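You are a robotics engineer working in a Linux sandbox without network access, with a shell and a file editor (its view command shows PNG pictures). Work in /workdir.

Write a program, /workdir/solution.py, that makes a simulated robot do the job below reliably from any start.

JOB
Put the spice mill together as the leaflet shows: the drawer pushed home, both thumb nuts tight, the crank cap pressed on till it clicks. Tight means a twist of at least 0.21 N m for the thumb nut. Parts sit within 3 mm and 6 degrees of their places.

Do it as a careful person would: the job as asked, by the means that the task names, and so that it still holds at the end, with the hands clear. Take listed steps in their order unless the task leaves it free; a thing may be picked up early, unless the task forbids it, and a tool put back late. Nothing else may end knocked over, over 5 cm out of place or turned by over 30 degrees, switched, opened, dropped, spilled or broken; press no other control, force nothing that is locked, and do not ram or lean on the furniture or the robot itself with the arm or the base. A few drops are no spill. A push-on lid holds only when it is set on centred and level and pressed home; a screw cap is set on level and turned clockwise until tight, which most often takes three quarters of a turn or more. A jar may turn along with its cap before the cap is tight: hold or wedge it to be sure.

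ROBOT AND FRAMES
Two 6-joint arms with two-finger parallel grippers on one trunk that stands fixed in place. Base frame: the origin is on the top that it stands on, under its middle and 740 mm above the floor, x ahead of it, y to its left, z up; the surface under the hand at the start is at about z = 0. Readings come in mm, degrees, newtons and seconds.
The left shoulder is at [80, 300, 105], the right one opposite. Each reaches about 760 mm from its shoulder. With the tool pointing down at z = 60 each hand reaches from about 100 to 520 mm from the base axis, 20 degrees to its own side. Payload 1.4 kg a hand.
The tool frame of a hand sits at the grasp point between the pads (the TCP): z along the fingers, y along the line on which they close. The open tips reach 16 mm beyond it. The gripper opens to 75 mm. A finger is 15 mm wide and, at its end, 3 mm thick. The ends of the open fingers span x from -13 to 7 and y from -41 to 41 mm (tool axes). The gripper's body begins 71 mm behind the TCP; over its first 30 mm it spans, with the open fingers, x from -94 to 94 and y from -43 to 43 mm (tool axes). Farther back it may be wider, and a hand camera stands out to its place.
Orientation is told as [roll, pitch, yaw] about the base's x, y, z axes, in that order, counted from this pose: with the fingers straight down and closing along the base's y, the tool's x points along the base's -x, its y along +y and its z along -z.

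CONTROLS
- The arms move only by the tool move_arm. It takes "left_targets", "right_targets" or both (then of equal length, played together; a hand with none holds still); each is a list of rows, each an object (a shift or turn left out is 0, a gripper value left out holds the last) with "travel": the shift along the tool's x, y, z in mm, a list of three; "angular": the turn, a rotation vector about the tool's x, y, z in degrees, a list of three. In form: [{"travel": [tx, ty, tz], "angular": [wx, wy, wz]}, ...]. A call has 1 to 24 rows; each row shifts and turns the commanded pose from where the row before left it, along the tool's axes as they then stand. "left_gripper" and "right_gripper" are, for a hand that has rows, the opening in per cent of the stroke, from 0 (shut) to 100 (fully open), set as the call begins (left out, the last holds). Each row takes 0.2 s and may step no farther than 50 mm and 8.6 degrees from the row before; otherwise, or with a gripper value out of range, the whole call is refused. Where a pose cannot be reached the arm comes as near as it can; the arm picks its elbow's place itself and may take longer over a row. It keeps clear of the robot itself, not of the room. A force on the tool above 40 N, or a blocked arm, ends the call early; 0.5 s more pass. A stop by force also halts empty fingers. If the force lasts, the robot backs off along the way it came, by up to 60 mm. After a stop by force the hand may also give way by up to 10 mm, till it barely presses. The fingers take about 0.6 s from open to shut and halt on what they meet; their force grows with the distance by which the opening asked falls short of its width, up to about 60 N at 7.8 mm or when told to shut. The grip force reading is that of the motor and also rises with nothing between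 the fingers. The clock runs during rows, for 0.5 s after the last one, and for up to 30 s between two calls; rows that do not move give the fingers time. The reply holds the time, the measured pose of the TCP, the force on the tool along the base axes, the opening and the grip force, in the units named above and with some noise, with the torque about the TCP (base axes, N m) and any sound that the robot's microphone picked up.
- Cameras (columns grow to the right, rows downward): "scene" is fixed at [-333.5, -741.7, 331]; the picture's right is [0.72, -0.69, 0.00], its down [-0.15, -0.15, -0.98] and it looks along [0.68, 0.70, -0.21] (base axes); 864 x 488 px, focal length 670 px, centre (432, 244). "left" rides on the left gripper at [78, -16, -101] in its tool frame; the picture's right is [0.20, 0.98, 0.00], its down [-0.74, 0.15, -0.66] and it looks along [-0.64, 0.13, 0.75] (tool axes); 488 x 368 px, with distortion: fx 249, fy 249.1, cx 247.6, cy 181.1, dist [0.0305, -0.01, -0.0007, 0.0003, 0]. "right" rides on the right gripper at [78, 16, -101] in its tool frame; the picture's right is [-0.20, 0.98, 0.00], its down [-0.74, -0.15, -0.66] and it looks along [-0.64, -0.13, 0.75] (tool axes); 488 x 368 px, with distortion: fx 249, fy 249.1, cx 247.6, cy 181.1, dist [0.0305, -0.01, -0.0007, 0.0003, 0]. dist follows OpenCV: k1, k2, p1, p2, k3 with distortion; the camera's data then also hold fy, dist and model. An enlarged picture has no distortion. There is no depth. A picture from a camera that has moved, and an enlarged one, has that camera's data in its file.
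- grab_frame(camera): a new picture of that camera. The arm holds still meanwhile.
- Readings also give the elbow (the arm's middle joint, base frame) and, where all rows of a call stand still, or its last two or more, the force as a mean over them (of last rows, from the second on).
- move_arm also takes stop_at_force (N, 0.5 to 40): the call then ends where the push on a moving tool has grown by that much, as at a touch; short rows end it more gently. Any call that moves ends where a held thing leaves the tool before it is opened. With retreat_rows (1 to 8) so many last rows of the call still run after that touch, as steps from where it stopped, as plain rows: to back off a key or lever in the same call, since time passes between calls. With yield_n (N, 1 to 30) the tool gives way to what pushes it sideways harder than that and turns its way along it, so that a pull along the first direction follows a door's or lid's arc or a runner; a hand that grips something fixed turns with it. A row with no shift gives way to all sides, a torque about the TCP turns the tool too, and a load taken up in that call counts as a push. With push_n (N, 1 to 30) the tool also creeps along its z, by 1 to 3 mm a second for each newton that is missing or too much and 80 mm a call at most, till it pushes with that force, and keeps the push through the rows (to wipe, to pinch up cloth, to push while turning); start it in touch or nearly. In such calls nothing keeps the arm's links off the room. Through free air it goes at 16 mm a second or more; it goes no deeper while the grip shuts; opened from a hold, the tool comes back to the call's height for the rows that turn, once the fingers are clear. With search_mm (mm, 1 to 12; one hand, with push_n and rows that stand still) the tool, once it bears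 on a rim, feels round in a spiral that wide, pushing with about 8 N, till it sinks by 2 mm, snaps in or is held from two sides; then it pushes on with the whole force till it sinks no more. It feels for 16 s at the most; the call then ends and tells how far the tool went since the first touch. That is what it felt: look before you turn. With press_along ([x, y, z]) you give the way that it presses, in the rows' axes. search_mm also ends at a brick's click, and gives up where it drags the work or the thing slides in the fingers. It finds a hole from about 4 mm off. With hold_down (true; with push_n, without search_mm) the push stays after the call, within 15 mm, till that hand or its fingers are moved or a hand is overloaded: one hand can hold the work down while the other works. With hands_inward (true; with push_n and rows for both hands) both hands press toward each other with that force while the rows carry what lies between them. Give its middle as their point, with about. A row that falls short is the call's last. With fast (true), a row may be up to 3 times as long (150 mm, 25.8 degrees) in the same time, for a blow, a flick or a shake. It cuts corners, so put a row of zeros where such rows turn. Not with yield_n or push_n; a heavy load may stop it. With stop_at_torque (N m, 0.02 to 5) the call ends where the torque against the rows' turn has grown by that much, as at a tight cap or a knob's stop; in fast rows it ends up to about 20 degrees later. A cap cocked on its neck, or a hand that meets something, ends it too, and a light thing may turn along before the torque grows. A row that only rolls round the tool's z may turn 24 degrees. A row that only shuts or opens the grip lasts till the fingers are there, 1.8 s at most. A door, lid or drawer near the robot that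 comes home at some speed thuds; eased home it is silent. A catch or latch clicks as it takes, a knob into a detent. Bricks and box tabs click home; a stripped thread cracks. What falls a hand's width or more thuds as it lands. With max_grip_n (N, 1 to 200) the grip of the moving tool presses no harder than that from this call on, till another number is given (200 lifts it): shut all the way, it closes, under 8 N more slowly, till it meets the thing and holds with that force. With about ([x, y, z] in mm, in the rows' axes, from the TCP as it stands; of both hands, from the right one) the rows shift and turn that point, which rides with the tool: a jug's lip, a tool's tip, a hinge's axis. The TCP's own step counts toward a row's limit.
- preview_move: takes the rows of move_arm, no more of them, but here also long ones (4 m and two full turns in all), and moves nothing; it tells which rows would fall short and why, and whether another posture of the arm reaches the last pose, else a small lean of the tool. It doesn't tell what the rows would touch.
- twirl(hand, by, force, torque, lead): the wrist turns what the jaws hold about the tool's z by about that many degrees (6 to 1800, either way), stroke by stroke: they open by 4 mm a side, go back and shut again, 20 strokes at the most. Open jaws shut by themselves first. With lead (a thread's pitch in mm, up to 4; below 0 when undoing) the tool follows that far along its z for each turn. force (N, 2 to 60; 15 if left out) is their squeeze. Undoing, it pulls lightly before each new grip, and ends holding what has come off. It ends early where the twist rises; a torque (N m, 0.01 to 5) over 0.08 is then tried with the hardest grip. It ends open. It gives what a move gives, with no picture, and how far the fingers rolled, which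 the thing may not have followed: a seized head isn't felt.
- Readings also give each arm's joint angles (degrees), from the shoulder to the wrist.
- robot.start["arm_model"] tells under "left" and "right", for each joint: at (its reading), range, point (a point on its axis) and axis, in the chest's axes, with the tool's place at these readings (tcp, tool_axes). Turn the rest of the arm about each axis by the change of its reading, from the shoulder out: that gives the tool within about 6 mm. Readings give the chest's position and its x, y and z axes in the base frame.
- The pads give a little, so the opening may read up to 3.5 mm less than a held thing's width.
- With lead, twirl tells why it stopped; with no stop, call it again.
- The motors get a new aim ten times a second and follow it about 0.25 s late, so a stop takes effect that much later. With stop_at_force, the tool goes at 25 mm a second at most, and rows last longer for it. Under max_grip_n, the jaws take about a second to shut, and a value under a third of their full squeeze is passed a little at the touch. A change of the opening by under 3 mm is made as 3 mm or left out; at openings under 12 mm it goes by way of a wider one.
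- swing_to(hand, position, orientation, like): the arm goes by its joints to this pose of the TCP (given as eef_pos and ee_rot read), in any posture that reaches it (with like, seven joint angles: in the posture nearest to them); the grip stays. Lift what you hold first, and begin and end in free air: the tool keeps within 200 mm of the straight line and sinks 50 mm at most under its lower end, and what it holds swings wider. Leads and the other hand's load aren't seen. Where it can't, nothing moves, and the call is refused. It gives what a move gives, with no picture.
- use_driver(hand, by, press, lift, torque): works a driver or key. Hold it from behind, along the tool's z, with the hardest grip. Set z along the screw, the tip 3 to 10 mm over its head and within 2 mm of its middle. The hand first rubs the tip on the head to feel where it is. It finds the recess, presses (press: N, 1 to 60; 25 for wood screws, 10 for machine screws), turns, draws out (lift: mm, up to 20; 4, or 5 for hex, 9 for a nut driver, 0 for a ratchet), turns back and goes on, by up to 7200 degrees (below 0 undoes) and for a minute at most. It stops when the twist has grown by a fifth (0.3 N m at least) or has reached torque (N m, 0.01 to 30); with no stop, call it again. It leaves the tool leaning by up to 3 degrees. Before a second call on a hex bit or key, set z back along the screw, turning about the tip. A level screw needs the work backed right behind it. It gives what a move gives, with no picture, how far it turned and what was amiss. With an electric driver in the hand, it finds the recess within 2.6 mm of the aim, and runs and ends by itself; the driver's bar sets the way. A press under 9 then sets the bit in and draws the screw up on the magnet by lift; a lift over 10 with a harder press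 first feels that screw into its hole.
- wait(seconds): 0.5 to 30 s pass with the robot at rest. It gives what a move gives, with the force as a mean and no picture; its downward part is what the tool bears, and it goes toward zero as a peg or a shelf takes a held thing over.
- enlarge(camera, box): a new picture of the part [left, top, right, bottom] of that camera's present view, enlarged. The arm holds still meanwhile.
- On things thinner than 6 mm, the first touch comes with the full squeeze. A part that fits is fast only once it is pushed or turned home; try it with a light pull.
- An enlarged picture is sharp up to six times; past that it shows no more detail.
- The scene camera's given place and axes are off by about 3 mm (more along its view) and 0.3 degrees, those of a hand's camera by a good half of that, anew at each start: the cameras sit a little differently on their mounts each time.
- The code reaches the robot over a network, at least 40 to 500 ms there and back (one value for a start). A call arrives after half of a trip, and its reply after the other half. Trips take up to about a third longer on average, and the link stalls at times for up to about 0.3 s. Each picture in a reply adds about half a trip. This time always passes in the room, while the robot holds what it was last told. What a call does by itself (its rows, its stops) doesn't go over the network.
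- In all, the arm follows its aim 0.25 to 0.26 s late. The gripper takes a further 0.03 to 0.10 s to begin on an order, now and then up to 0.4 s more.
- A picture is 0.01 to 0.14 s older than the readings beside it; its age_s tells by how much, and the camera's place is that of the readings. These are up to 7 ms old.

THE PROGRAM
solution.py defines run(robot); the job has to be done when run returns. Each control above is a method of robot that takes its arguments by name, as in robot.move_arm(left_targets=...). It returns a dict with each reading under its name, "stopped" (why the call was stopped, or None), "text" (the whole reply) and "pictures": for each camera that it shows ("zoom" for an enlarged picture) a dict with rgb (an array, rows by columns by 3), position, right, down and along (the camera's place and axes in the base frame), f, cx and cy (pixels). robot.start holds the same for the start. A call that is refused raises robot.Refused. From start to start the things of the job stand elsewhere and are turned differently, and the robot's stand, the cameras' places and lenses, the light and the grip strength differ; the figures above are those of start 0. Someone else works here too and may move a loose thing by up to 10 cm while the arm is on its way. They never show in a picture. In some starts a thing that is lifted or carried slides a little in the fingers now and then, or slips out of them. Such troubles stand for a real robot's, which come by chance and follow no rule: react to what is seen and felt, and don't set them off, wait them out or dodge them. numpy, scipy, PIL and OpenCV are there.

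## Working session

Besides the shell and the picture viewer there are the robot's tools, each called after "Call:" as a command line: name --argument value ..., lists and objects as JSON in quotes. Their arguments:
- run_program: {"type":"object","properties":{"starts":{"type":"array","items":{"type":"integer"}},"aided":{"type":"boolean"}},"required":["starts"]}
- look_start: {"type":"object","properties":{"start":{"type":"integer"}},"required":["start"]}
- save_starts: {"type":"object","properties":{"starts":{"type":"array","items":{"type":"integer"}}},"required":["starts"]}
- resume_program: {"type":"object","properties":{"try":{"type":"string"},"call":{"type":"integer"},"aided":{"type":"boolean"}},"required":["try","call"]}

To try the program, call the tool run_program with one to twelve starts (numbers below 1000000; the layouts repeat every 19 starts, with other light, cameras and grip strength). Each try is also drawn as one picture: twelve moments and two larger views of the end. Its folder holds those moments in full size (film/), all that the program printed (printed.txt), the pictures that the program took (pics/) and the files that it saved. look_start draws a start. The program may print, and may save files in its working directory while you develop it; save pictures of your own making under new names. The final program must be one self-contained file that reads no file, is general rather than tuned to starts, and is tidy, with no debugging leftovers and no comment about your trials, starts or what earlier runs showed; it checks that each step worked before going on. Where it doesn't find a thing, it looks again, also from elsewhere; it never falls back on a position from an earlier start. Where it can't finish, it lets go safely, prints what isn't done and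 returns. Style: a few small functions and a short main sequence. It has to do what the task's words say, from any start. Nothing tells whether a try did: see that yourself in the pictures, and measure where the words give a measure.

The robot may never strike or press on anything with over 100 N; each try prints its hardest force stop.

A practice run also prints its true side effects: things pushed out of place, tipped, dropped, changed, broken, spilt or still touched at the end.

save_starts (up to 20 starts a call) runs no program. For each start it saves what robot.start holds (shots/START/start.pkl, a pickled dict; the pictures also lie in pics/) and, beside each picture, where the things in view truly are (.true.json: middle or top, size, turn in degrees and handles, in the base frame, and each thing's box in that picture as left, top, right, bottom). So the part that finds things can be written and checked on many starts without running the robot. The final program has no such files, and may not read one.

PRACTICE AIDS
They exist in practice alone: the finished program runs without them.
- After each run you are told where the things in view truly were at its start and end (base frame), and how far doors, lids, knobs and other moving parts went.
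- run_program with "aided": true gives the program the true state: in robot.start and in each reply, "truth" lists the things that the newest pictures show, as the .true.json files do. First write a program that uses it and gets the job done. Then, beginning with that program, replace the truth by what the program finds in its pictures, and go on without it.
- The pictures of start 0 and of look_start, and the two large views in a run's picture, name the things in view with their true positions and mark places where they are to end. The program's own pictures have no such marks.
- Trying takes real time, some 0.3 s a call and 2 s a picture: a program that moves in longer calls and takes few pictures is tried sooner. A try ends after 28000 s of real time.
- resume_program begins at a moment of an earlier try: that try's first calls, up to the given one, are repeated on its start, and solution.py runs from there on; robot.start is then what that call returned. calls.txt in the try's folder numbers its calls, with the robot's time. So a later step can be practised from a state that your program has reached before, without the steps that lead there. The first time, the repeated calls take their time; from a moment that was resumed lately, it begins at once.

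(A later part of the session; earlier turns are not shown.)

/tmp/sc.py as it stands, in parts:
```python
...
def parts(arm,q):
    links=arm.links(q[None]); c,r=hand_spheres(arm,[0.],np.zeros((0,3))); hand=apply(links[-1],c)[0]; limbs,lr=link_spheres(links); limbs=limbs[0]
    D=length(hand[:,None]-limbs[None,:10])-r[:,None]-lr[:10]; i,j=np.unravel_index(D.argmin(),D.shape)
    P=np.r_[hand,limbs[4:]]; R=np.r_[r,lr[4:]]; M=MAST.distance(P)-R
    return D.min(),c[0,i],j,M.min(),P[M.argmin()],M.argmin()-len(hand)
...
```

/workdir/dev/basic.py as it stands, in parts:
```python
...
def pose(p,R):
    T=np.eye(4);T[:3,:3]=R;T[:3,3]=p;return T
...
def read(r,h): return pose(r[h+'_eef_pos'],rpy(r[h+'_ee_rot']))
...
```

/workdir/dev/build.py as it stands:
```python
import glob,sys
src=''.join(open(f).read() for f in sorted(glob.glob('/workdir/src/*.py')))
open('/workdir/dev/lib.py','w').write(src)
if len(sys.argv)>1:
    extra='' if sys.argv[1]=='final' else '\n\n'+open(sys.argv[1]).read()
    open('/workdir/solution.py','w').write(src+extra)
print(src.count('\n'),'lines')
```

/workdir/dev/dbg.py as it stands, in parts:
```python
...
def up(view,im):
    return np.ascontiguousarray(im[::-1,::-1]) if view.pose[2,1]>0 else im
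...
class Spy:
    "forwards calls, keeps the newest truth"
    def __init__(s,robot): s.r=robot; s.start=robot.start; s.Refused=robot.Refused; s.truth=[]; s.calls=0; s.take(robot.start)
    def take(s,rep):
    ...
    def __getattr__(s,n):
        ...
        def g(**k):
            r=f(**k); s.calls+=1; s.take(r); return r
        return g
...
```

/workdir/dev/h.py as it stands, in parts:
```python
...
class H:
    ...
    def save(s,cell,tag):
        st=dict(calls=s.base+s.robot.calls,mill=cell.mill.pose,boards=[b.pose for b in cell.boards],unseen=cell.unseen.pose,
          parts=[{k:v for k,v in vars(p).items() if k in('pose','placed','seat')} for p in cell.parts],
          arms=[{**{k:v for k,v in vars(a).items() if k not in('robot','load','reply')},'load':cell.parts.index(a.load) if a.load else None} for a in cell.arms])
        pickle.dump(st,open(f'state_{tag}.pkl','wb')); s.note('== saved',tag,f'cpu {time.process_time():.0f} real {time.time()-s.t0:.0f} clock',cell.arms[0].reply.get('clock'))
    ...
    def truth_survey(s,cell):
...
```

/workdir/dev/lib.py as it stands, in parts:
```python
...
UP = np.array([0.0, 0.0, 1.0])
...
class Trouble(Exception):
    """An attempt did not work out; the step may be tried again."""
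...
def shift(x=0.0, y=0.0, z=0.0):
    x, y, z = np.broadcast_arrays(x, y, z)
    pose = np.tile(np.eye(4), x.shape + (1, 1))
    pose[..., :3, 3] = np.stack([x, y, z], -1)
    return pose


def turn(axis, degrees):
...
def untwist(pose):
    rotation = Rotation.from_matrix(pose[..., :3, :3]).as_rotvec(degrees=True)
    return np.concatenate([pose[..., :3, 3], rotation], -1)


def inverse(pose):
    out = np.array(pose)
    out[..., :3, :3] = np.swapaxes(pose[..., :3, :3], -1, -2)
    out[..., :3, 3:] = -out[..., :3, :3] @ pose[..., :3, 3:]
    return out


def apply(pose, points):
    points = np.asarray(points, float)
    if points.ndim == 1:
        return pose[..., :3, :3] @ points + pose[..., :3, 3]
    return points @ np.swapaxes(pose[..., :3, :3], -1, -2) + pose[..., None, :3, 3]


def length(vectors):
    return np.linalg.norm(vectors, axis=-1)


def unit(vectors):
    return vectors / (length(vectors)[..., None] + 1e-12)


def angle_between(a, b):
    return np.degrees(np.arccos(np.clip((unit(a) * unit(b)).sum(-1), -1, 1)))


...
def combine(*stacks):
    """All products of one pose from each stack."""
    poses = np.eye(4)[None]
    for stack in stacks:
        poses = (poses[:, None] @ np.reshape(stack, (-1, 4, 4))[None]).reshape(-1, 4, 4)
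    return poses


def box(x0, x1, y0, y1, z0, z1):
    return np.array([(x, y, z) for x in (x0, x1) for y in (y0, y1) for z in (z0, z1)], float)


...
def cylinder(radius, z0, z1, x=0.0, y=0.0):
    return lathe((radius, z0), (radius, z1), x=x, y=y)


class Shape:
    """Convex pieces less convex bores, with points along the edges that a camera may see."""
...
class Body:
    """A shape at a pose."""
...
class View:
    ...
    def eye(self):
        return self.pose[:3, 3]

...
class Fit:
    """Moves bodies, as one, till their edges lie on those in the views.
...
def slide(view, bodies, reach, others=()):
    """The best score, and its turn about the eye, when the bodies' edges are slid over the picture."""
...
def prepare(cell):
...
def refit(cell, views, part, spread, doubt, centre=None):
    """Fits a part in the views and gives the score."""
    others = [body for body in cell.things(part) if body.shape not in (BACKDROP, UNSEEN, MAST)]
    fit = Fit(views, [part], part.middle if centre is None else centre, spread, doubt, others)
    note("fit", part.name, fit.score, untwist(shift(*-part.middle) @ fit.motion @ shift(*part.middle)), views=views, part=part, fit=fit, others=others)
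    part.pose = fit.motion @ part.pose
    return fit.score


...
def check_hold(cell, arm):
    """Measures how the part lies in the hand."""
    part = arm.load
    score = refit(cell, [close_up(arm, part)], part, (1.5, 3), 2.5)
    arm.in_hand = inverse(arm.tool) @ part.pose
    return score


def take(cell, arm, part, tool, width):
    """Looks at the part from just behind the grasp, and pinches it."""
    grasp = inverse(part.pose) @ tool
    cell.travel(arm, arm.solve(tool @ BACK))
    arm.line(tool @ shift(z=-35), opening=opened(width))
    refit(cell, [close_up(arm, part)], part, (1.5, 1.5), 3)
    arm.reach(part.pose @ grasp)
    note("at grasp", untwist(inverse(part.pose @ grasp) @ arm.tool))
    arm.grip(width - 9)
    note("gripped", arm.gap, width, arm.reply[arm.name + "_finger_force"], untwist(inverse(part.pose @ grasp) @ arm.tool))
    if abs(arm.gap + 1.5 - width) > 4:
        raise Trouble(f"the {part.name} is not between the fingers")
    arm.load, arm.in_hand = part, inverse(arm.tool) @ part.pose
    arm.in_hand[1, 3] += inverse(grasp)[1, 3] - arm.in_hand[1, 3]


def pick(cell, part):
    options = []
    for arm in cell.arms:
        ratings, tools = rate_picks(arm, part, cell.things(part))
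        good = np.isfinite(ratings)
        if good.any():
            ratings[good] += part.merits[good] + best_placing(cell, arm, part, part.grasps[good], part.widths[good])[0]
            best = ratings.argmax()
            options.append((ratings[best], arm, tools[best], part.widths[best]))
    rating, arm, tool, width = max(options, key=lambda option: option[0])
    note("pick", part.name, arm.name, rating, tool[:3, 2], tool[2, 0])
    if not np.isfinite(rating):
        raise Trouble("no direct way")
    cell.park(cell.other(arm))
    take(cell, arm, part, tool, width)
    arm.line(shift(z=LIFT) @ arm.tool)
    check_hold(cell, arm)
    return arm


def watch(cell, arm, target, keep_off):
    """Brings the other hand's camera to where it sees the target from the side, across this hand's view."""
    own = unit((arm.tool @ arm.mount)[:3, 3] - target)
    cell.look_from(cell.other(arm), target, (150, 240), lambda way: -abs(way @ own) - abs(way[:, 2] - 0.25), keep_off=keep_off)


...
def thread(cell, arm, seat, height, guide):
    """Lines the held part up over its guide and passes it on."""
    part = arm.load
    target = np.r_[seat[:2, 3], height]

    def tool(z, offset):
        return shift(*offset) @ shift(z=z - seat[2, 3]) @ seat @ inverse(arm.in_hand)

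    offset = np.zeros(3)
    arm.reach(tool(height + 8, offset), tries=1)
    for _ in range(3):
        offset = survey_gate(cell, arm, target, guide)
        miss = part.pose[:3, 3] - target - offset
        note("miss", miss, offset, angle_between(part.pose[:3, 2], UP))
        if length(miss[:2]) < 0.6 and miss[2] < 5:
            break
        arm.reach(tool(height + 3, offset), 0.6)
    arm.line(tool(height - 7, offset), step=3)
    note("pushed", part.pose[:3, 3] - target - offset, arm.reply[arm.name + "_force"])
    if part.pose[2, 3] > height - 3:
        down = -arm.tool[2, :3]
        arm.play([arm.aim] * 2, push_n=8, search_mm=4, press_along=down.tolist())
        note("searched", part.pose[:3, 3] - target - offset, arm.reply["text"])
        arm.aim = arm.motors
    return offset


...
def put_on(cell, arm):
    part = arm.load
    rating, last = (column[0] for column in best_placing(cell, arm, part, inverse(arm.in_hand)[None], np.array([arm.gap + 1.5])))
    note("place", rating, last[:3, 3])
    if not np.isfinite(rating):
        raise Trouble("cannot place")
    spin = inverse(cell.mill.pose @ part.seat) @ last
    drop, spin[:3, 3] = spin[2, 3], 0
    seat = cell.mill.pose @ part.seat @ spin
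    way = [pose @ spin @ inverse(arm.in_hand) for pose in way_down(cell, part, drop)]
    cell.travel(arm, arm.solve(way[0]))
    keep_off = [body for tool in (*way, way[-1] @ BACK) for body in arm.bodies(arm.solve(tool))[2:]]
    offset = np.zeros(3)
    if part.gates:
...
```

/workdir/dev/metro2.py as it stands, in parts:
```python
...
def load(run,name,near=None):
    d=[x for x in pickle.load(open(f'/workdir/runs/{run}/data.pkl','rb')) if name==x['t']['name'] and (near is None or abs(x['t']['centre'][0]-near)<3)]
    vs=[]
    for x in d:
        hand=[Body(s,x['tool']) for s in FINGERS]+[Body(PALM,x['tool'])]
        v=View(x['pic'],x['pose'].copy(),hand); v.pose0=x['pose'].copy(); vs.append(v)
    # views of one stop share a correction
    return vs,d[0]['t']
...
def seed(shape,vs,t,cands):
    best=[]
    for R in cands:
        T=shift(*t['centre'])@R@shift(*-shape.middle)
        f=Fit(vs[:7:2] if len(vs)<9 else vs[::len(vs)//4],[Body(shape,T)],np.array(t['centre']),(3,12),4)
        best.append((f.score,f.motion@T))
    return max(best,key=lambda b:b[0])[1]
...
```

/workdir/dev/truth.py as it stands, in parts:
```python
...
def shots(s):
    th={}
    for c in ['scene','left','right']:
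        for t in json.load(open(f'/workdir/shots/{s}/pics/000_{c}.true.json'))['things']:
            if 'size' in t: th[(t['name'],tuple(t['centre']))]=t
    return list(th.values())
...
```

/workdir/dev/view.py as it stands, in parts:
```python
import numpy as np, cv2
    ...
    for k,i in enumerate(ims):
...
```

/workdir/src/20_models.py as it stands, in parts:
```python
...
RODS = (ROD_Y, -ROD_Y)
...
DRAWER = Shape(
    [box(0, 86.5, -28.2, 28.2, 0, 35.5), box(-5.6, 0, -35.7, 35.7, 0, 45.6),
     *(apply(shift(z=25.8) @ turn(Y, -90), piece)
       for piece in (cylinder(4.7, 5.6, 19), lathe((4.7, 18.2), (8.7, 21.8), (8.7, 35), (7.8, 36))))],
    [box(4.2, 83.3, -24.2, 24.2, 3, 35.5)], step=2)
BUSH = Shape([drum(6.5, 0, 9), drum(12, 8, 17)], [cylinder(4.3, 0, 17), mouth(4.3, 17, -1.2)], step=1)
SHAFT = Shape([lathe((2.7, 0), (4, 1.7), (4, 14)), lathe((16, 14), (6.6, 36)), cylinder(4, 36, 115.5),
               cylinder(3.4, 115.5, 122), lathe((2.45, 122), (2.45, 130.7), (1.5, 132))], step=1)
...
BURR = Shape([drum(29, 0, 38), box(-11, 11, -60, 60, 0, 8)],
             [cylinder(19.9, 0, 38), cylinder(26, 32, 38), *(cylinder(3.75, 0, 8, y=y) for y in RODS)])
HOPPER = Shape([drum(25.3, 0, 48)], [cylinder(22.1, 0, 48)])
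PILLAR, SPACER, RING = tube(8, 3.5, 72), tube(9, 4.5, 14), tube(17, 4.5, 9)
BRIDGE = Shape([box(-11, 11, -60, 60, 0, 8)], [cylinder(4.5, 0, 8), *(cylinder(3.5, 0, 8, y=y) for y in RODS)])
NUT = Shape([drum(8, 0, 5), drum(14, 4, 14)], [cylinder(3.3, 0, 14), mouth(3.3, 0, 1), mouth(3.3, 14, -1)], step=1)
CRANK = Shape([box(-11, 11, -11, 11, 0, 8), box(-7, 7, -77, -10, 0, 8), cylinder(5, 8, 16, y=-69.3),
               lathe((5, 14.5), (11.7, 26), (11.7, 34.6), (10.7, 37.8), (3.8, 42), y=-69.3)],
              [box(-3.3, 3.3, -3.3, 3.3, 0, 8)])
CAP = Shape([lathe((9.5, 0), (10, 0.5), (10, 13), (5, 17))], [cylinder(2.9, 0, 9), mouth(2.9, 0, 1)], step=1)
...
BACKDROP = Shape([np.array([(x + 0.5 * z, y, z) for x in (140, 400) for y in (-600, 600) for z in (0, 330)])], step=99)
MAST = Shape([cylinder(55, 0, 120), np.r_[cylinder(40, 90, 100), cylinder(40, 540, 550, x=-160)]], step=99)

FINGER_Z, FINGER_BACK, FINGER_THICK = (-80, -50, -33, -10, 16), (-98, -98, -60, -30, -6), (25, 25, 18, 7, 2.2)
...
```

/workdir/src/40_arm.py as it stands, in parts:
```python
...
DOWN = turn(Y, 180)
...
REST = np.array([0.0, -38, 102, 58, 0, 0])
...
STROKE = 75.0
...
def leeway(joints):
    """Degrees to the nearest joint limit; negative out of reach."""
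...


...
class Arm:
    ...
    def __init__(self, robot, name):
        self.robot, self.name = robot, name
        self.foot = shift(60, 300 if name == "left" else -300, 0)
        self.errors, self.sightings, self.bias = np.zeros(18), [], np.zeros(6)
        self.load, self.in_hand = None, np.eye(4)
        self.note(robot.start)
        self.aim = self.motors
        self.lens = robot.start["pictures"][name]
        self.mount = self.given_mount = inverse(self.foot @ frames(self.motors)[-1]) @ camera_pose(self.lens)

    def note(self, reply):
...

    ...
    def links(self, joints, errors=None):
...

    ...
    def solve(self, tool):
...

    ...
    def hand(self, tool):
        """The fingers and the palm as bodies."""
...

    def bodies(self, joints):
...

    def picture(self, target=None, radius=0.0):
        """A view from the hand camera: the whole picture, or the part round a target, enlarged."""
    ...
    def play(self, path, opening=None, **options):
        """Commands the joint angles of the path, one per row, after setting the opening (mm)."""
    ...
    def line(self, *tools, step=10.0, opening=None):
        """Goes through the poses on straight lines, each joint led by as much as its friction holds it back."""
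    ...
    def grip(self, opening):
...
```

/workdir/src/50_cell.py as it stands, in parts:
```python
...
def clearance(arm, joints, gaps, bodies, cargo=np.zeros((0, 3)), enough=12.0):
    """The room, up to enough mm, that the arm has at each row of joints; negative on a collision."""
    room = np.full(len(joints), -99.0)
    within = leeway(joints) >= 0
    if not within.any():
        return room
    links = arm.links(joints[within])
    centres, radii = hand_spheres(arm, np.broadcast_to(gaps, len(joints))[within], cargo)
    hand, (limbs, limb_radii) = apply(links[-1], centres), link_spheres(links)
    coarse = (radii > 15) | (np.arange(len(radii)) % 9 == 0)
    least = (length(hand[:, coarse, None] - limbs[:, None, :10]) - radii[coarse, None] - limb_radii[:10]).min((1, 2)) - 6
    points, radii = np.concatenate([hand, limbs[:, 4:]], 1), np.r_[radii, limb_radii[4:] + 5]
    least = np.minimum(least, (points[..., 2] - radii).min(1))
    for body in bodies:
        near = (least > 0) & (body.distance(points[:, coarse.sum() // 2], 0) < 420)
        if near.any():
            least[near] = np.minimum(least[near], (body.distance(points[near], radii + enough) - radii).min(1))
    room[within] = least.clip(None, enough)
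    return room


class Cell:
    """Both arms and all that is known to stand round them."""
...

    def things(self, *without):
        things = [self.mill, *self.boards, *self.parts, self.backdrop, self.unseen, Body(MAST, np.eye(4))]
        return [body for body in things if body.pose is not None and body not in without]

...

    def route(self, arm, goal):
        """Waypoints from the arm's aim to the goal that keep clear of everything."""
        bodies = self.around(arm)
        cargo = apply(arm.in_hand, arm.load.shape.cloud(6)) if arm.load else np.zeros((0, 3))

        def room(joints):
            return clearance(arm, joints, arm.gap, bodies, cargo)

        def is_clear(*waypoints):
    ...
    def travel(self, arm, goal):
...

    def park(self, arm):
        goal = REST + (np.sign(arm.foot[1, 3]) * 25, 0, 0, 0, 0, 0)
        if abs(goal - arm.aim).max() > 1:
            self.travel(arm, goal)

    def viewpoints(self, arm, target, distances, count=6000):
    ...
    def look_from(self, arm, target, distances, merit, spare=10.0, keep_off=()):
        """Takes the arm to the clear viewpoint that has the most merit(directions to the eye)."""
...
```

```bash
cd /workdir; python3 - <<'E'
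p='/workdir/src/20_models.py'; s=open(p).read()
s=s.replace("MAST = Shape([cylinder(55, 0, 120), np.r_[cylinder(40, 90, 100), cylinder(40, 540, 550, x=-160)]], step=99)",
"""STAND = Shape([cylinder(58, 0, 120), np.r_[cylinder(32, 90, 100), cylinder(32, 540, 550, x=-160)],
               *(box(12, 108, y - 112, y + 112, 0, 22) for y in (300, -300))], step=99)""")
open(p,'w').write(s)
p='/workdir/src/50_cell.py'; s=open(p).read()
s=s.replace("MAST","STAND").replace(".min((1, 2)) - 6",".min((1, 2)) - 9")
s=s.replace('''    def park(self, arm):
        goal = REST + (np.sign(arm.foot[1, 3]) * 25, 0, 0, 0, 0, 0)
        if abs(goal - arm.aim).max() > 1:
            self.travel(arm, goal)
''','''    def park(self, arm):
        if abs(arm.rest - arm.aim).max() > 1:
            self.travel(arm, arm.rest)
''')
s=s.replace('''    def route(self''','''    def when_alone(self, arm, *without):
        """All that this arm may run into once the other one is parked."""
        other = self.other(arm)
        return self.things(*without) + other.bodies(other.rest)[:2]

    def move_mill(self, motion):
        for body in [self.mill, *(part for part in self.parts if part.placed)]:
            body.pose = motion @ body.pose

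    def route(self''')
s=s.replace("(body.distance(points[:, coarse.sum() // 2], 0) < 420)","(body.distance(links[-1][:, :3, 3], 0) < 450)")
open(p,'w').write(s)
p='/workdir/src/40_arm.py'; s=open(p).read()
s=s.replace('''        self.foot = shift(60, 300 if name == "left" else -300, 0)
''','''        side = 1 if name == "left" else -1
        self.foot, self.rest = shift(60, 300 * side, 0), REST + (25 * side, 0, 0, 0, 0, 0)
''')
open(p,'w').write(s)
E
cat > src/45_parts.py <<'E'


# ---------------------------------------------------------------- parts

def pinches(width, z0, z1, place=np.eye(4), merit=0.0):
    """Tool poses that pinch a strip from z0 to z1 of the place's axis, with their widths and merits."""
    pitches = np.arange(0, 181, 6)
    if z1 - z0 > 16:
        heights, spots = np.linspace(z0 + 5, z1 - 6, int((z1 - z0) / 12) + 1)[:, None] + 0 * pitches, shift(3, 0, -5)
    else:
        heights = (z0 + z1) / 2 + np.outer((0, 2, 3.5, 5), 2 * np.cos(np.radians(pitches)).clip(-0.5, 0.5))
        spots = shift([-1.5, 2.5], 0, [-11.5, -6])
    tools = combine(shift(z=heights) @ turn(Y, -pitches), DOWN, turn(Z, [0, 180]), spots)
    x, _, z = np.moveaxis(apply(inverse(tools), np.arange(z0, z1, 0.5)[:, None] * UP), -1, 0)
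    touch = 0.5 * ((x < 4.5) & (x > np.interp(z, FINGER_Z, FINGER_BACK) + 2) & (abs(z) < 14.5)).sum(1)
    tools, touch = place @ tools[touch >= 3], touch[touch >= 3]
    side_view = 1 - abs(tools[:, 2, :3] @ (0.61, 0, -0.79))
    return tools, np.full(len(tools), float(width)), merit + 3 * np.log(touch.clip(0, 14)) + 2 * side_view


class Part(Body):
    """A part of the mill: how it may be held, and where and how it goes on.

    seat is its place in the mill's frame, and it comes there from the direction way. At each of the
    gates, so many mm before its seat, it meets a guide. It may be let go up to drop mm above its seat.
    """

    def __init__(self, name, shape, folds, strips, seat, gates, drop=0, way=UP):
        super().__init__(shape, None)
        self.name, self.seat, self.gates, self.drop, self.way = name, shift(*seat), gates, drop, np.array(way)
        self.spins, self.placed = turn(Z, np.arange(folds) * 360 / folds), False
        self.grasps, self.widths, self.merits = (np.concatenate(column) for column in zip(*strips))


def parts_list():
    """The parts in the leaflet's order."""
    knob, across = shift(z=25.8) @ turn(Y, -90), turn(Z, 90)
    return [
        Part("drawer", DRAWER, 1, [*(pinches(56.4, 8, 35.5, shift(40) @ turn(Z, yaw)) for yaw in (0, 180)),
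                                   *(pinches(17.4, 22, 35, knob @ turn(Z, 180 + roll)) for roll in (-50, -25, 0, 25, 50))],
             (-52, 0, 13), [(87, "mill")], way=(-1, 0, 0)),
        Part("bush", BUSH, 24, [pinches(24, 8, 17)], (0, 0, 64), [(8, "mill")]),
        Part("shaft", SHAFT, 24, [pinches(8, 40, 90)], (0, 0, 67), [(14, "bush")]),
        Part("burr", BURR, 2, [*(pinches(58, 8, 38, turn(Z, yaw)) for yaw in range(0, 180, 15)),
                               pinches(22, 0, 8, shift(y=-53) @ across, -2)],
             (0, 0, 72), [(127, None), (103, "mill")], drop=24),
        Part("hopper", HOPPER, 24, [pinches(50.6, 8, 48)], (0, 0, 104), [(95, None), (6, "burr")]),
        *(Part("pillar", PILLAR, 24, [pinches(16, 10, 66)], (0, y, 80), [(95, "mill")], drop=12) for y in RODS),
        Part("bridge", BRIDGE, 2, [pinches(22, 0, 8, shift(y=y) @ across, -abs(y) / 20) for y in (-26, -13, 0, 13)],
             (0, 0, 152), [(47, "shaft"), (23, "mill")]),
        *(Part("nut", NUT, 24, [pinches(28, 4, 14)], (0, y, 160), [(15, "mill")]) for y in RODS),
        Part("spacer", SPACER, 24, [pinches(18, 0, 14)], (0, 0, 160), [(39, "shaft")]),
        Part("ring", RING, 24, [pinches(34, 0, 9)], (0, 0, 174), [(25, "shaft")]),
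        Part("crank", CRANK, 1, [pinches(22, 0, 8, turn(Z, yaw)) for yaw in (90, 270)], (0, 0, 183), [(16, "shaft")]),
        Part("cap", CAP, 24, [pinches(20, 0, 13)], (0, 0, 191), [(8, "shaft")])]
E
cat > src/70_plan.py <<'E'


# ---------------------------------------------------------------- planning

BACK, SLACK, LIFT, HOVER = shift(z=-45), 14.0, 45.0, 10.0


def rate(arm, stations, bodies):
    """How comfortably the arm takes each candidate through the stations (tool poses, gaps); -inf if not."""
    room, margin = np.full((2, len(stations[0][0])), 99.0)
    for tools, _ in stations:
        margin = np.minimum(margin, leeway(arm.solve(tools)))
    for tools, gaps in stations:
        alive = (room > 0) & (margin > 2)
        room[alive] = np.minimum(room[alive], clearance(arm, arm.solve(tools[alive]), gaps[alive], bodies, enough=4))
    stretch = length(stations[0][0][:, :3, 3] - arm.foot[:3, 3]) / 150
    return np.where((room > 0) & (margin > 2), 3 * np.sqrt(room.clip(0)) + margin.clip(0, 15) / 5 - stretch, -np.inf)


def opened(widths):
    return np.minimum(widths + SLACK, STROKE)


def best_spins(ratings, tools, part):
    ratings, tools = ratings.reshape(len(part.spins), -1), tools.reshape(len(part.spins), -1, 4, 4)
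    return ratings.max(0), tools[ratings.argmax(0), np.arange(ratings.shape[1])]


def rate_picks(cell, arm, part):
    """The rating and the tool pose of each grasp, with the part turned in its best way."""
    tools, widths = combine(part.pose, part.spins, part.grasps), np.tile(part.widths, len(part.spins))
    stations = [(tools, opened(widths) + 2), (tools, widths + 4), (tools @ shift(z=-20), opened(widths) + 4),
                (tools @ BACK, opened(widths) + 10)]
    ratings = rate(arm, stations, cell.when_alone(arm))
    good = np.isfinite(ratings)
    raised = [(shift(z=z) @ tools[good], widths[good]) for z in (LIFT / 2, LIFT)]
    ratings[good] = np.where(np.isfinite(rate(arm, raised, cell.when_alone(arm, part))), ratings[good], -np.inf)
    return best_spins(ratings, tools, part)


def on_way(cell, part, distance):
    """The pose of the part so far before its seat."""
    return cell.mill.pose @ part.seat @ shift(*np.multiply.outer(part.way, distance))


def way_in(cell, part, drop):
    """Poses of the part from where its approach begins to where it is let go."""
    first = part.gates[0][0] + HOVER
    return on_way(cell, part, np.linspace(first, drop, int((first - drop) / 30) + 2))


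def rate_placings(cell, arm, part, grasps, widths):
    """The rating of each grasp for putting the part on, with the best spin of the part and the best drop."""
    drops, widths = np.arange(0, part.drop + 1, 12), np.tile(widths, len(part.spins))
    ratings = []
    for drop in drops:
        way = [combine(pose, part.spins, grasps) for pose in way_in(cell, part, drop)]
        stations = [(way[-1], opened(widths) - 4), *((tools, widths) for tools in way), (way[-1] @ BACK, opened(widths) - 4)]
        ratings.append(rate(arm, stations, cell.when_alone(arm, part)) - drop / 5)
    ratings = np.reshape(ratings, (-1, len(grasps)))
    drop, spin = np.divmod(ratings.argmax(0), len(part.spins))
    return ratings.max(0), part.spins[spin], drops[drop]
E
cat > src/80_handle.py <<'E'


# ---------------------------------------------------------------- handling

def refit(cell, views, part, spread, doubt, centre=None):
    """Fits a part in the views and gives the score."""
    others = cell.occluders(part)
    fit = Fit(views, [part], part.middle if centre is None else centre, spread, doubt, others)
    note("fit", part.name, fit.score, untwist(shift(*-part.middle) @ fit.motion @ shift(*part.middle)), views=views, part=part, fit=fit, others=others)
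    part.pose = fit.motion @ part.pose
    return fit.score


def sight(cell, arm, part, spread, doubt):
    """Finds the part, within doubt mm of where it should be, in a close-up. Gives the score."""
    view = arm.picture(part.middle, 0.5 * part.shape.size + doubt + 6)
    reach = int(doubt * view.focal[0] / length(part.middle - view.eye))
    slid = slide(view, [part], reach, cell.occluders(part))[1]
    note("slid", apply(slid, part.middle) - part.middle)
    part.pose = shift(*apply(slid, part.middle) - part.middle) @ part.pose
    return refit(cell, [view], part, spread, 1.5)


def check_hold(cell, arm):
    """Measures how the part lies in the hand."""
    score = sight(cell, arm, arm.load, (1.5, 3), 4)
    arm.in_hand = inverse(arm.tool) @ arm.load.pose
    return score


def take(cell, arm, part, tool, width):
    """Looks at the part from just behind the grasp, and pinches it."""
    grasp = inverse(part.pose) @ tool
    cell.travel(arm, arm.solve(tool @ BACK))
    arm.line(tool @ shift(z=-35), opening=opened(width))
    sight(cell, arm, part, (2.5, 1.5), 8)
    arm.reach(part.pose @ grasp @ shift(z=-25), tries=1)
    arm.reach(part.pose @ grasp)
    note("at grasp", untwist(inverse(part.pose @ grasp) @ arm.tool))
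    arm.grip(width - 10)
    note("gripped", arm.gap, width, arm.reply[arm.name + "_finger_force"], untwist(inverse(part.pose @ grasp) @ arm.tool))
    if abs(arm.gap + 1.5 - width) > 4:
        raise Trouble(f"the {part.name} is not between the fingers")
    arm.load, arm.in_hand = part, inverse(arm.tool) @ part.pose
    arm.in_hand[1, 3] = inverse(grasp)[1, 3]


def pick(cell, part):
    options = []
    for arm in cell.arms:
        ratings, tools = rate_picks(cell, arm, part)
        good = np.isfinite(ratings)
        if good.any():
            ratings[good] += part.merits[good] + rate_placings(cell, arm, part, part.grasps[good], part.widths[good])[0]
            best = ratings.argmax()
            options.append((ratings[best], arm, tools[best], part.widths[best]))
    rating, arm, tool, width = max(options, key=lambda option: option[0])
    note("pick", part.name, arm.name, rating, tool[:3, 2], tool[2, 0])
    if not np.isfinite(rating):
        raise Trouble("no direct way")
    cell.park(cell.other(arm))
    take(cell, arm, part, tool, width)
    arm.line(shift(z=LIFT) @ arm.tool)
    check_hold(cell, arm)
    return arm


def nose(cell, part, distance):
    """Where the leading end of the part is, so far before its seat."""
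    return apply(on_way(cell, part, distance), part.shape.high * (part.way < 0))


def watch(cell, arm, target, tools):
    """Brings the other hand's camera to where it sees the target from the side, across this hand's view."""
    own = unit((arm.tool @ arm.mount)[:3, 3] - target)
    keep_off = [body for tool in tools for body in arm.bodies(arm.solve(tool))[2:]]
    cell.look_from(cell.other(arm), target, (150, 240), lambda way: -abs(way @ own) - abs(way[:, 2] - 0.3), keep_off=keep_off)


def mill_views(cell, target):
    """Views of the target from both hands, each set right by the mill, whose pose is brought up to date."""
    views = [arm.picture(target, 62) for arm in cell.arms]
    fixed = [cell.mill, *(part for part in cell.parts if part.placed and part.name in ("burr", "bridge", "pillar"))]
    others = cell.occluders(*fixed)
    fit = Fit(views, fixed, target, (2, 2, 0.01, 0.01, 0.01, 1), 3, others)
    note("mill", fit.score, untwist(shift(*-target) @ fit.motion @ shift(*target)))
    cell.move_mill(fit.motion)
    for view in views:
        fit = Fit([view], fixed, target, (1.0, 0.2), 2, others)
        note("anchor", fit.score, untwist(shift(*-target) @ fit.motion @ shift(*target)))
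        view.pose = inverse(fit.motion) @ view.pose
    return views


def line_up(cell, arm, distance, guide):
    """Measures the held part and its guide. Gives the guide's offset from where it belongs."""
    part = arm.load
    views = mill_views(cell, nose(cell, part, distance))
    refit(cell, views, part, (2, 2), 3)
    arm.in_hand = inverse(arm.tool) @ part.pose
    if guide is None:
        return np.eye(4)
    refit(cell, views, guide, (0.5, 1), 2, guide.pose[:3, 3])
    target = nose(cell, part, distance)
    return shift(*(apply(guide.pose, (0, 0, target[2] - guide.pose[2, 3])) - target)[:2])


def thread(cell, arm, spin, distance, guide):
    """Lines the held part up before its guide and passes it on."""
    part, offset = arm.load, np.eye(4)

    def tool(before):
        return offset @ on_way(cell, part, distance + before) @ spin @ inverse(arm.in_hand)

    def miss():
        lead = part.shape.high * (part.way < 0)
        return apply(inverse(offset @ on_way(cell, part, distance)) @ part.pose, lead) - lead

    arm.reach(tool(8), tries=1)
    for _ in range(3):
        offset = line_up(cell, arm, distance, guide)
        note("miss", miss(), offset[:2, 3], untwist(inverse(on_way(cell, part, 0) @ spin) @ part.pose)[3:])
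        if length(np.cross(miss(), part.way)) < 0.6 and miss() @ part.way < 5:
            break
        arm.reach(tool(3), 0.6)
    arm.line(tool(-7), step=3)
    note("pushed", miss(), arm.reply[arm.name + "_force"])
    if miss() @ part.way > -3:
        down = -arm.tool[2, :3]
        arm.play([arm.aim] * 2, push_n=8, search_mm=4, press_along=down.tolist())
        note("searched", miss(), arm.reply["text"][-300:])
        arm.aim = arm.motors


def let_go(arm):
    arm.load = None
    arm.grip(min(arm.gap + 11, STROKE))
    arm.line(arm.tool @ BACK, step=15)


def put_on(cell, arm):
    part = arm.load
    rating, spin, drop = (column[0] for column in rate_placings(cell, arm, part, inverse(arm.in_hand)[None], [arm.gap + 1.5]))
    note("place", rating, drop)
    if not np.isfinite(rating):
        raise Trouble("cannot place")
    way = way_in(cell, part, drop) @ spin @ inverse(arm.in_hand)
    cell.travel(arm, arm.solve(way[0]))
    watch(cell, arm, nose(cell, part, part.gates[-1][0]), [*way, way[-1] @ BACK])
    for distance, name in part.gates:
        if name:
            thread(cell, arm, spin, distance, next((p for p in cell.parts if p.name == name), None))
    arm.line(on_way(cell, part, drop - 2.5) @ spin @ inverse(arm.in_hand), step=8)
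    note("seated", untwist(inverse(on_way(cell, part, 0) @ spin) @ part.pose), arm.reply[arm.name + "_force"])
    let_go(arm)
    part.pose = on_way(cell, part, 0) @ spin
    refit(cell, mill_views(cell, part.middle), part, (1.5, 1.5), 3)
    part.placed = True
    note("result", untwist(inverse(on_way(cell, part, 0) @ spin) @ part.pose))
E
python3 - <<'E'
p='/workdir/src/50_cell.py'; s=open(p).read()
s=s.replace('''        things = [self.mill, *self.boards, *self.parts, self.backdrop, self.unseen, Body(STAND, np.eye(4))]
        return [body for body in things if body.pose is not None and body not in without]
''','''        keep_out = [body for body in (self.backdrop, self.unseen, Body(STAND, np.eye(4))) if body.pose is not None]
        return self.occluders(*without) + keep_out
''').replace('''    def things(self''','''    def occluders(self, *without):
        return [body for body in (self.mill, *self.boards, *self.parts) if body.pose is not None and body not in without]

    def things(self''')
open(p,'w').write(s)
p='/workdir/dev/dbg.py'; s=open(p).read()
s=s.replace("r=f(**k); s.calls+=1; s.take(r); return r","r=f(**k); s.calls+=1; s.take(r); s.texts.write(f'{s.calls} {n} '+str({a:b for a,b in k.items() if 'targets' not in a})+' '+r['text'].replace('\\n',' | ')+'\\n'); s.texts.flush(); return r").replace("s.calls=0;","s.calls=0; s.texts=open('texts.txt','w');")
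open(p,'w').write(s)
E
cat > dev/t5.py <<'E'
def run(robot):
    import sys,traceback; sys.path.insert(0,'/workdir/dev')
    import h
    H=h.H(globals(),robot)
    cell=Cell(H.robot); prepare(cell); H.truth_survey(cell); H.save(cell,'0')
    for i,part in enumerate(cell.parts[:7]):
        try:
            put_on(cell,pick(cell,part))
        except Trouble as e:
            note('TROUBLE',e); break
        H.save(cell,str(i+1))
E
python3 dev/build.py dev/t5.py
```

```text
1122 lines
```

Call:
run_program --starts '[4,0]' --aided true

```text
start 4: the program ran to its end; ended at 94 s after 60 calls; force stops 0; side effects: mill drawer is still touched; picture: runs/018_start4/film.png
truly, at the start (base frame, mm): spice drawer middle [243.0, 359.0, 35.0], turned -159.0 degrees; brass bush middle [209.0, 224.0, 9.0], turned -64.0 degrees; burr shaft middle [499.0, 265.0, 78.0], turned -157.0 degrees; ring burr middle [480.0, 366.0, 31.0], turned -146.0 degrees; copper hopper middle [493.0, 197.0, 36.0], turned 156.0 degrees; black pillar middle [473.0, -310.0, 48.0], turned -90.0 degrees; black pillar middle [473.0, -370.0, 48.0], turned -90.0 degrees; bridge bar middle [273.0, -260.0, 24.0], turned -90.0 degrees; white spacer middle [326.0, -274.0, 19.0], turned 159.0 degrees; red grind ring middle [196.0, -417.0, 5.0], turned -156.0 degrees; mill crank middle [408.0, -250.0, 41.0], turned -90.0 degrees; thumb nut middle [495.0, -419.0, 13.0], turned -170.0 degrees; thumb nut middle [427.0, -325.0, 19.0], turned -168.0 degrees; red crank cap middle [341.0, -172.0, 21.0], turned -168.0 degrees; cream burr board middle [372.0, 311.0, 14.0], turned -92.0 degrees; cream parts board middle [373.0, -290.0, 13.0], turned -90.0 degrees
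truly, at the end (base frame, mm): spice drawer middle [243.0, 358.0, 79.0], turned -158.0 degrees; brass bush middle [209.0, 224.0, 9.0], turned -64.0 degrees; burr shaft middle [499.0, 265.0, 78.0], turned -157.0 degrees; ring burr middle [480.0, 366.0, 31.0], turned -146.0 degrees; copper hopper middle [493.0, 197.0, 36.0], turned 156.0 degrees; black pillar middle [473.0, -310.0, 48.0], turned -90.0 degrees; black pillar middle [473.0, -370.0, 48.0], turned -90.0 degrees; bridge bar middle [273.0, -260.0, 24.0], turned -90.0 degrees; white spacer middle [326.0, -274.0, 19.0], turned 159.0 degrees; red grind ring middle [196.0, -417.0, 5.0], turned -156.0 degrees; mill crank middle [408.0, -250.0, 41.0], turned -90.0 degrees; thumb nut middle [495.0, -419.0, 13.0], turned -170.0 degrees; thumb nut middle [427.0, -325.0, 19.0], turned -168.0 degrees; red crank cap middle [341.0, -172.0, 21.0], turned -168.0 degrees; cream burr board middle [372.0, 311.0, 14.0], turned -92.0 degrees; cream parts board middle [373.0, -290.0, 13.0], turned -90.0 degrees

start 0: the program ran to its end; ended at 87 s after 52 calls; force stops 0; side effects: none; picture: runs/018_start0/film.png
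truly, at the start (base frame, mm): spice drawer middle [300.0, 372.0, 35.0], turned 169.0 degrees; brass bush middle [233.0, 240.0, 22.0], turned -90.0 degrees; burr shaft middle [426.0, 266.0, 78.0], turned -151.0 degrees; ring burr middle [422.0, 388.0, 31.0], turned -109.0 degrees; copper hopper middle [312.0, 236.0, 36.0], turned -38.0 degrees; black pillar middle [402.0, -310.0, 48.0], turned -89.0 degrees; black pillar middle [402.0, -370.0, 48.0], turned -89.0 degrees; bridge bar middle [201.0, -263.0, 24.0], turned -89.0 degrees; white spacer middle [362.0, -148.0, 9.0], turned -163.0 degrees; red grind ring middle [179.0, -377.0, 17.0], turned -174.0 degrees; mill crank middle [336.0, -251.0, 41.0], turned -89.0 degrees; thumb nut middle [314.0, -173.0, 19.0], turned 163.0 degrees; thumb nut middle [305.0, -379.0, 19.0], turned -165.0 degrees; red crank cap middle [377.0, -223.0, 21.0], turned -68.0 degrees; cream burr board middle [323.0, 310.0, 14.0], turned -90.0 degrees; cream parts board middle [301.0, -291.0, 13.0], turned -89.0 degrees
truly, at the end (base frame, mm): spice drawer middle [300.0, 372.0, 35.0], turned 169.0 degrees; brass bush middle [233.0, 240.0, 22.0], turned -90.0 degrees; burr shaft middle [426.0, 266.0, 78.0], turned -151.0 degrees; ring burr middle [422.0, 388.0, 31.0], turned -109.0 degrees; copper hopper middle [312.0, 236.0, 36.0], turned -38.0 degrees; black pillar middle [402.0, -310.0, 48.0], turned -89.0 degrees; black pillar middle [402.0, -370.0, 48.0], turned -89.0 degrees; bridge bar middle [201.0, -263.0, 24.0], turned -89.0 degrees; white spacer middle [362.0, -148.0, 9.0], turned -163.0 degrees; red grind ring middle [179.0, -377.0, 17.0], turned -174.0 degrees; mill crank middle [336.0, -251.0, 41.0], turned -89.0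 degrees; thumb nut middle [314.0, -173.0, 19.0], turned 163.0 degrees; thumb nut middle [305.0, -379.0, 19.0], turned -165.0 degrees; red crank cap middle [377.0, -223.0, 21.0], turned -68.0 degrees; cream burr board middle [323.0, 310.0, 14.0], turned -90.0 degrees; cream parts board middle [301.0, -291.0, 13.0], turned -89.0 degrees
```

```bash
cd /workdir; cat runs/018_start4/notes.txt runs/018_start0/notes.txt
```

```text
50 missing tilted nut
50 == saved 0 cpu 11 real 81 clock 73.40
50 pick drawer left 17.80 [ 0.5 -0.2 -0.8] 0.37
53 slid [-0.2 -0.7 0. ]
53 fit drawer 0.58 [ 0.1 0.2 -0.4 -0.1 -0.4 0.1]
57 at grasp [-0.  0.9 0.2 0.1 0.  0.1]
58 gripped 16.60 17.40 47.70 [ 0.1 0.6 0.2 0.2 0.2 -0. ]
60 slid [0.3 1.3 0. ]
60 fit drawer 0.65 [-0.1 -0.1 -0.2 -0.3 -0.6 1.1]
60 place -inf 0
60 TROUBLE cannot place
52 missing tilted spacer
52 == saved 0 cpu 11 real 83 clock 79.20
52 pick drawer left -inf [-0. -0. -1.] -0.00
52 TROUBLE no direct way
```

```bash
cd /workdir; cat > dev/why.py <<'E'
import sys,time,pickle; sys.path.insert(0,'/workdir/dev')
from lib import *; import lib as L, truth, dbg
np.set_printoptions(linewidth=200)
def offline(S,state=None):
    class R: start=pickle.load(open(f'/workdir/shots/{S%19}/start.pkl','rb'))
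    cell=Cell(R); cell.unseen.pose=None
    if state is None:
        cell.mill.pose=cell.backdrop.pose=shift(*dbg.MILLXY[S%19]); truth.seed(L,cell,truth.shots(S%19))
        for a in cell.arms: a.aim=a.motors=a.rest; a.gap=0
    else:
        st=pickle.load(open(state,'rb')); cell.mill.pose=cell.backdrop.pose=st['mill']
        for b,p in zip(cell.boards,st['boards']): b.pose=p
        for p,d in zip(cell.parts,st['parts']): p.pose,p.placed=d['pose'],d['placed']
        for a,d in zip(cell.arms,st['arms']): vars(a).update(d); a.load=None if d['load'] is None else cell.parts[d['load']]
    return cell
def nm(b):
    if b is None: return 'self'
    return getattr(b,'name',None) or ([k for k,v in vars(L).items() if v is b.shape]+['otherarm'])[0]
def explain(arm,st,bodies):
    alive=np.all([leeway(arm.solve(t))>2 for t,_ in st],0); print(' ',arm.name,'ik',[int((leeway(arm.solve(t))>2).sum()) for t,_ in st],alive.sum(),'of',len(alive))
    for k,(t,g) in enumerate(st):
        bad={}
        for b in [None]+bodies:
            r=clearance(arm,arm.solve(t[alive]),g[alive],[b] if b else [])
            if (r<=0).sum()>bad.get('self',0): bad[nm(b)]=int((r<=0).sum())
        alive[alive]=clearance(arm,arm.solve(t[alive]),g[alive],bodies)>0
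        print('    ',k,bad,alive.sum())
    return alive
def why_place(cell,arm,p,sel=slice(None),drop=0):
    way=[combine(pose,p.spins,p.grasps[sel]) for pose in way_in(cell,p,drop)]; w=np.tile(p.widths[sel],len(p.spins))
    return explain(arm,[(way[-1],opened(w)-4),*((t,w) for t in way),(way[-1]@BACK,opened(w)-4)],cell.when_alone(arm,p))
def why_pick(cell,arm,p,sel=slice(None)):
    t=combine(p.pose,p.spins,p.grasps[sel]); w=np.tile(p.widths[sel],len(p.spins))
    return explain(arm,[(t,opened(w)+2),(t,w+4),(t@shift(z=-20),opened(w)+4),(t@BACK,opened(w)+10)],cell.when_alone(arm))
E
cat > /tmp/q.py <<'E'
import sys; sys.path.insert(0,'/workdir/dev')
from why import *
for S in (4,0):
    cell=offline(S,f'/workdir/runs/018_start{S}/state_0.pkl'); p=cell.parts[0]; arm=cell.arms[0]; sel=p.widths<30
    a=why_pick(cell,arm,p,sel); b=why_place(cell,arm,p,sel)
    G=p.grasps[sel]
    for nme,m in (('pick',a),('place',b)):
        print(nme,sorted({(int(round(angle_between(g[:3,2],np.array([1.,0,0])))),int(round(np.degrees(np.arctan2(g[1,2],-g[2,2])))),'u' if g[0,0]>0 else 'd') for g in G[m]}))
E
python3 /tmp/q.py
```

```text
  left ik [1034, 1034, 899, 627] 619 of 2480
     0 {'self': 175, 'BURR_BOARD': 200, 'drawer': 381} 238
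     1 {} 238
     2 {} 238
     3 {'self': 38} 200
  left ik [842, 1099, 1098, 1073, 1010, 842, 904] 681 of 2480
     0 {'self': 195, 'MILL': 408} 273
     1 {'STAND': 244} 29
     2 {} 29
     3 {} 29
     4 {} 29
     5 {} 29
     6 {} 29
pick [(42, 0, 'u'), (48, 0, 'u'), (48, 25, 'u'), (54, 0, 'u'), (54, 25, 'u'), (60, 0, 'u'), (60, 25, 'u'), (66, 0, 'u'), (66, 25, 'u'), (72, 0, 'd'), (72, 0, 'u'), (72, 25, 'u'), (78, 0, 'd'), (78, 0, 'u'), (78, 25, 'u'), (78, 50, 'u'), (84, 0, 'u'), (84, 25, 'u'), (84, 50, 'u'), (90, 0, 'u'), (90, 25, 'u'), (96, 0, 'u'), (96, 25, 'u'), (102, 0, 'u'), (102, 25, 'u'), (108, 0, 'u'), (114, 0, 'u'), (120, 0, 'u')]
place [(60, -50, 'u'), (60, 25, 'd'), (66, -50, 'u'), (66, 0, 'd'), (66, 25, 'u'), (72, 0, 'd')]
  left ik [1109, 1109, 1047, 894] 856 of 2480
     0 {'self': 285, 'BURR_BOARD': 325, 'drawer': 618, 'shaft': 337, 'hopper': 363} 238
     1 {'drawer': 4} 234
     2 {} 234
     3 {} 234
  left ik [1176, 1092, 1123, 1148, 1176, 1176, 961] 826 of 2480
     0 {'self': 209, 'MILL': 458, 'STAND': 247} 330
     1 {'STAND': 330} 0
     2 {} 0
     3 {} 0
     4 {} 0
     5 {} 0
     6 {} 0
pick [(54, 25, 'u'), (54, 50, 'u'), (60, 25, 'u'), (60, 50, 'u'), (66, 0, 'u'), (66, 25, 'u'), (66, 50, 'u'), (72, 0, 'u'), (72, 25, 'u'), (72, 50, 'u'), (78, 0, 'u'), (78, 25, 'u'), (78, 50, 'u'), (84, 0, 'u'), (84, 25, 'u'), (84, 50, 'u'), (90, 0, 'u'), (90, 25, 'u'), (90, 50, 'u'), (96, -25, 'u'), (96, 0, 'u'), (96, 25, 'u'), (96, 50, 'u'), (102, -25, 'u'), (102, 0, 'u'), (102, 25, 'u'), (102, 50, 'u'), (108, -25, 'u'), (108, 0, 'u'), (108, 25, 'u'), (108, 50, 'u'), (114, 0, 'u'), (120, 0, 'u')]
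place []
```

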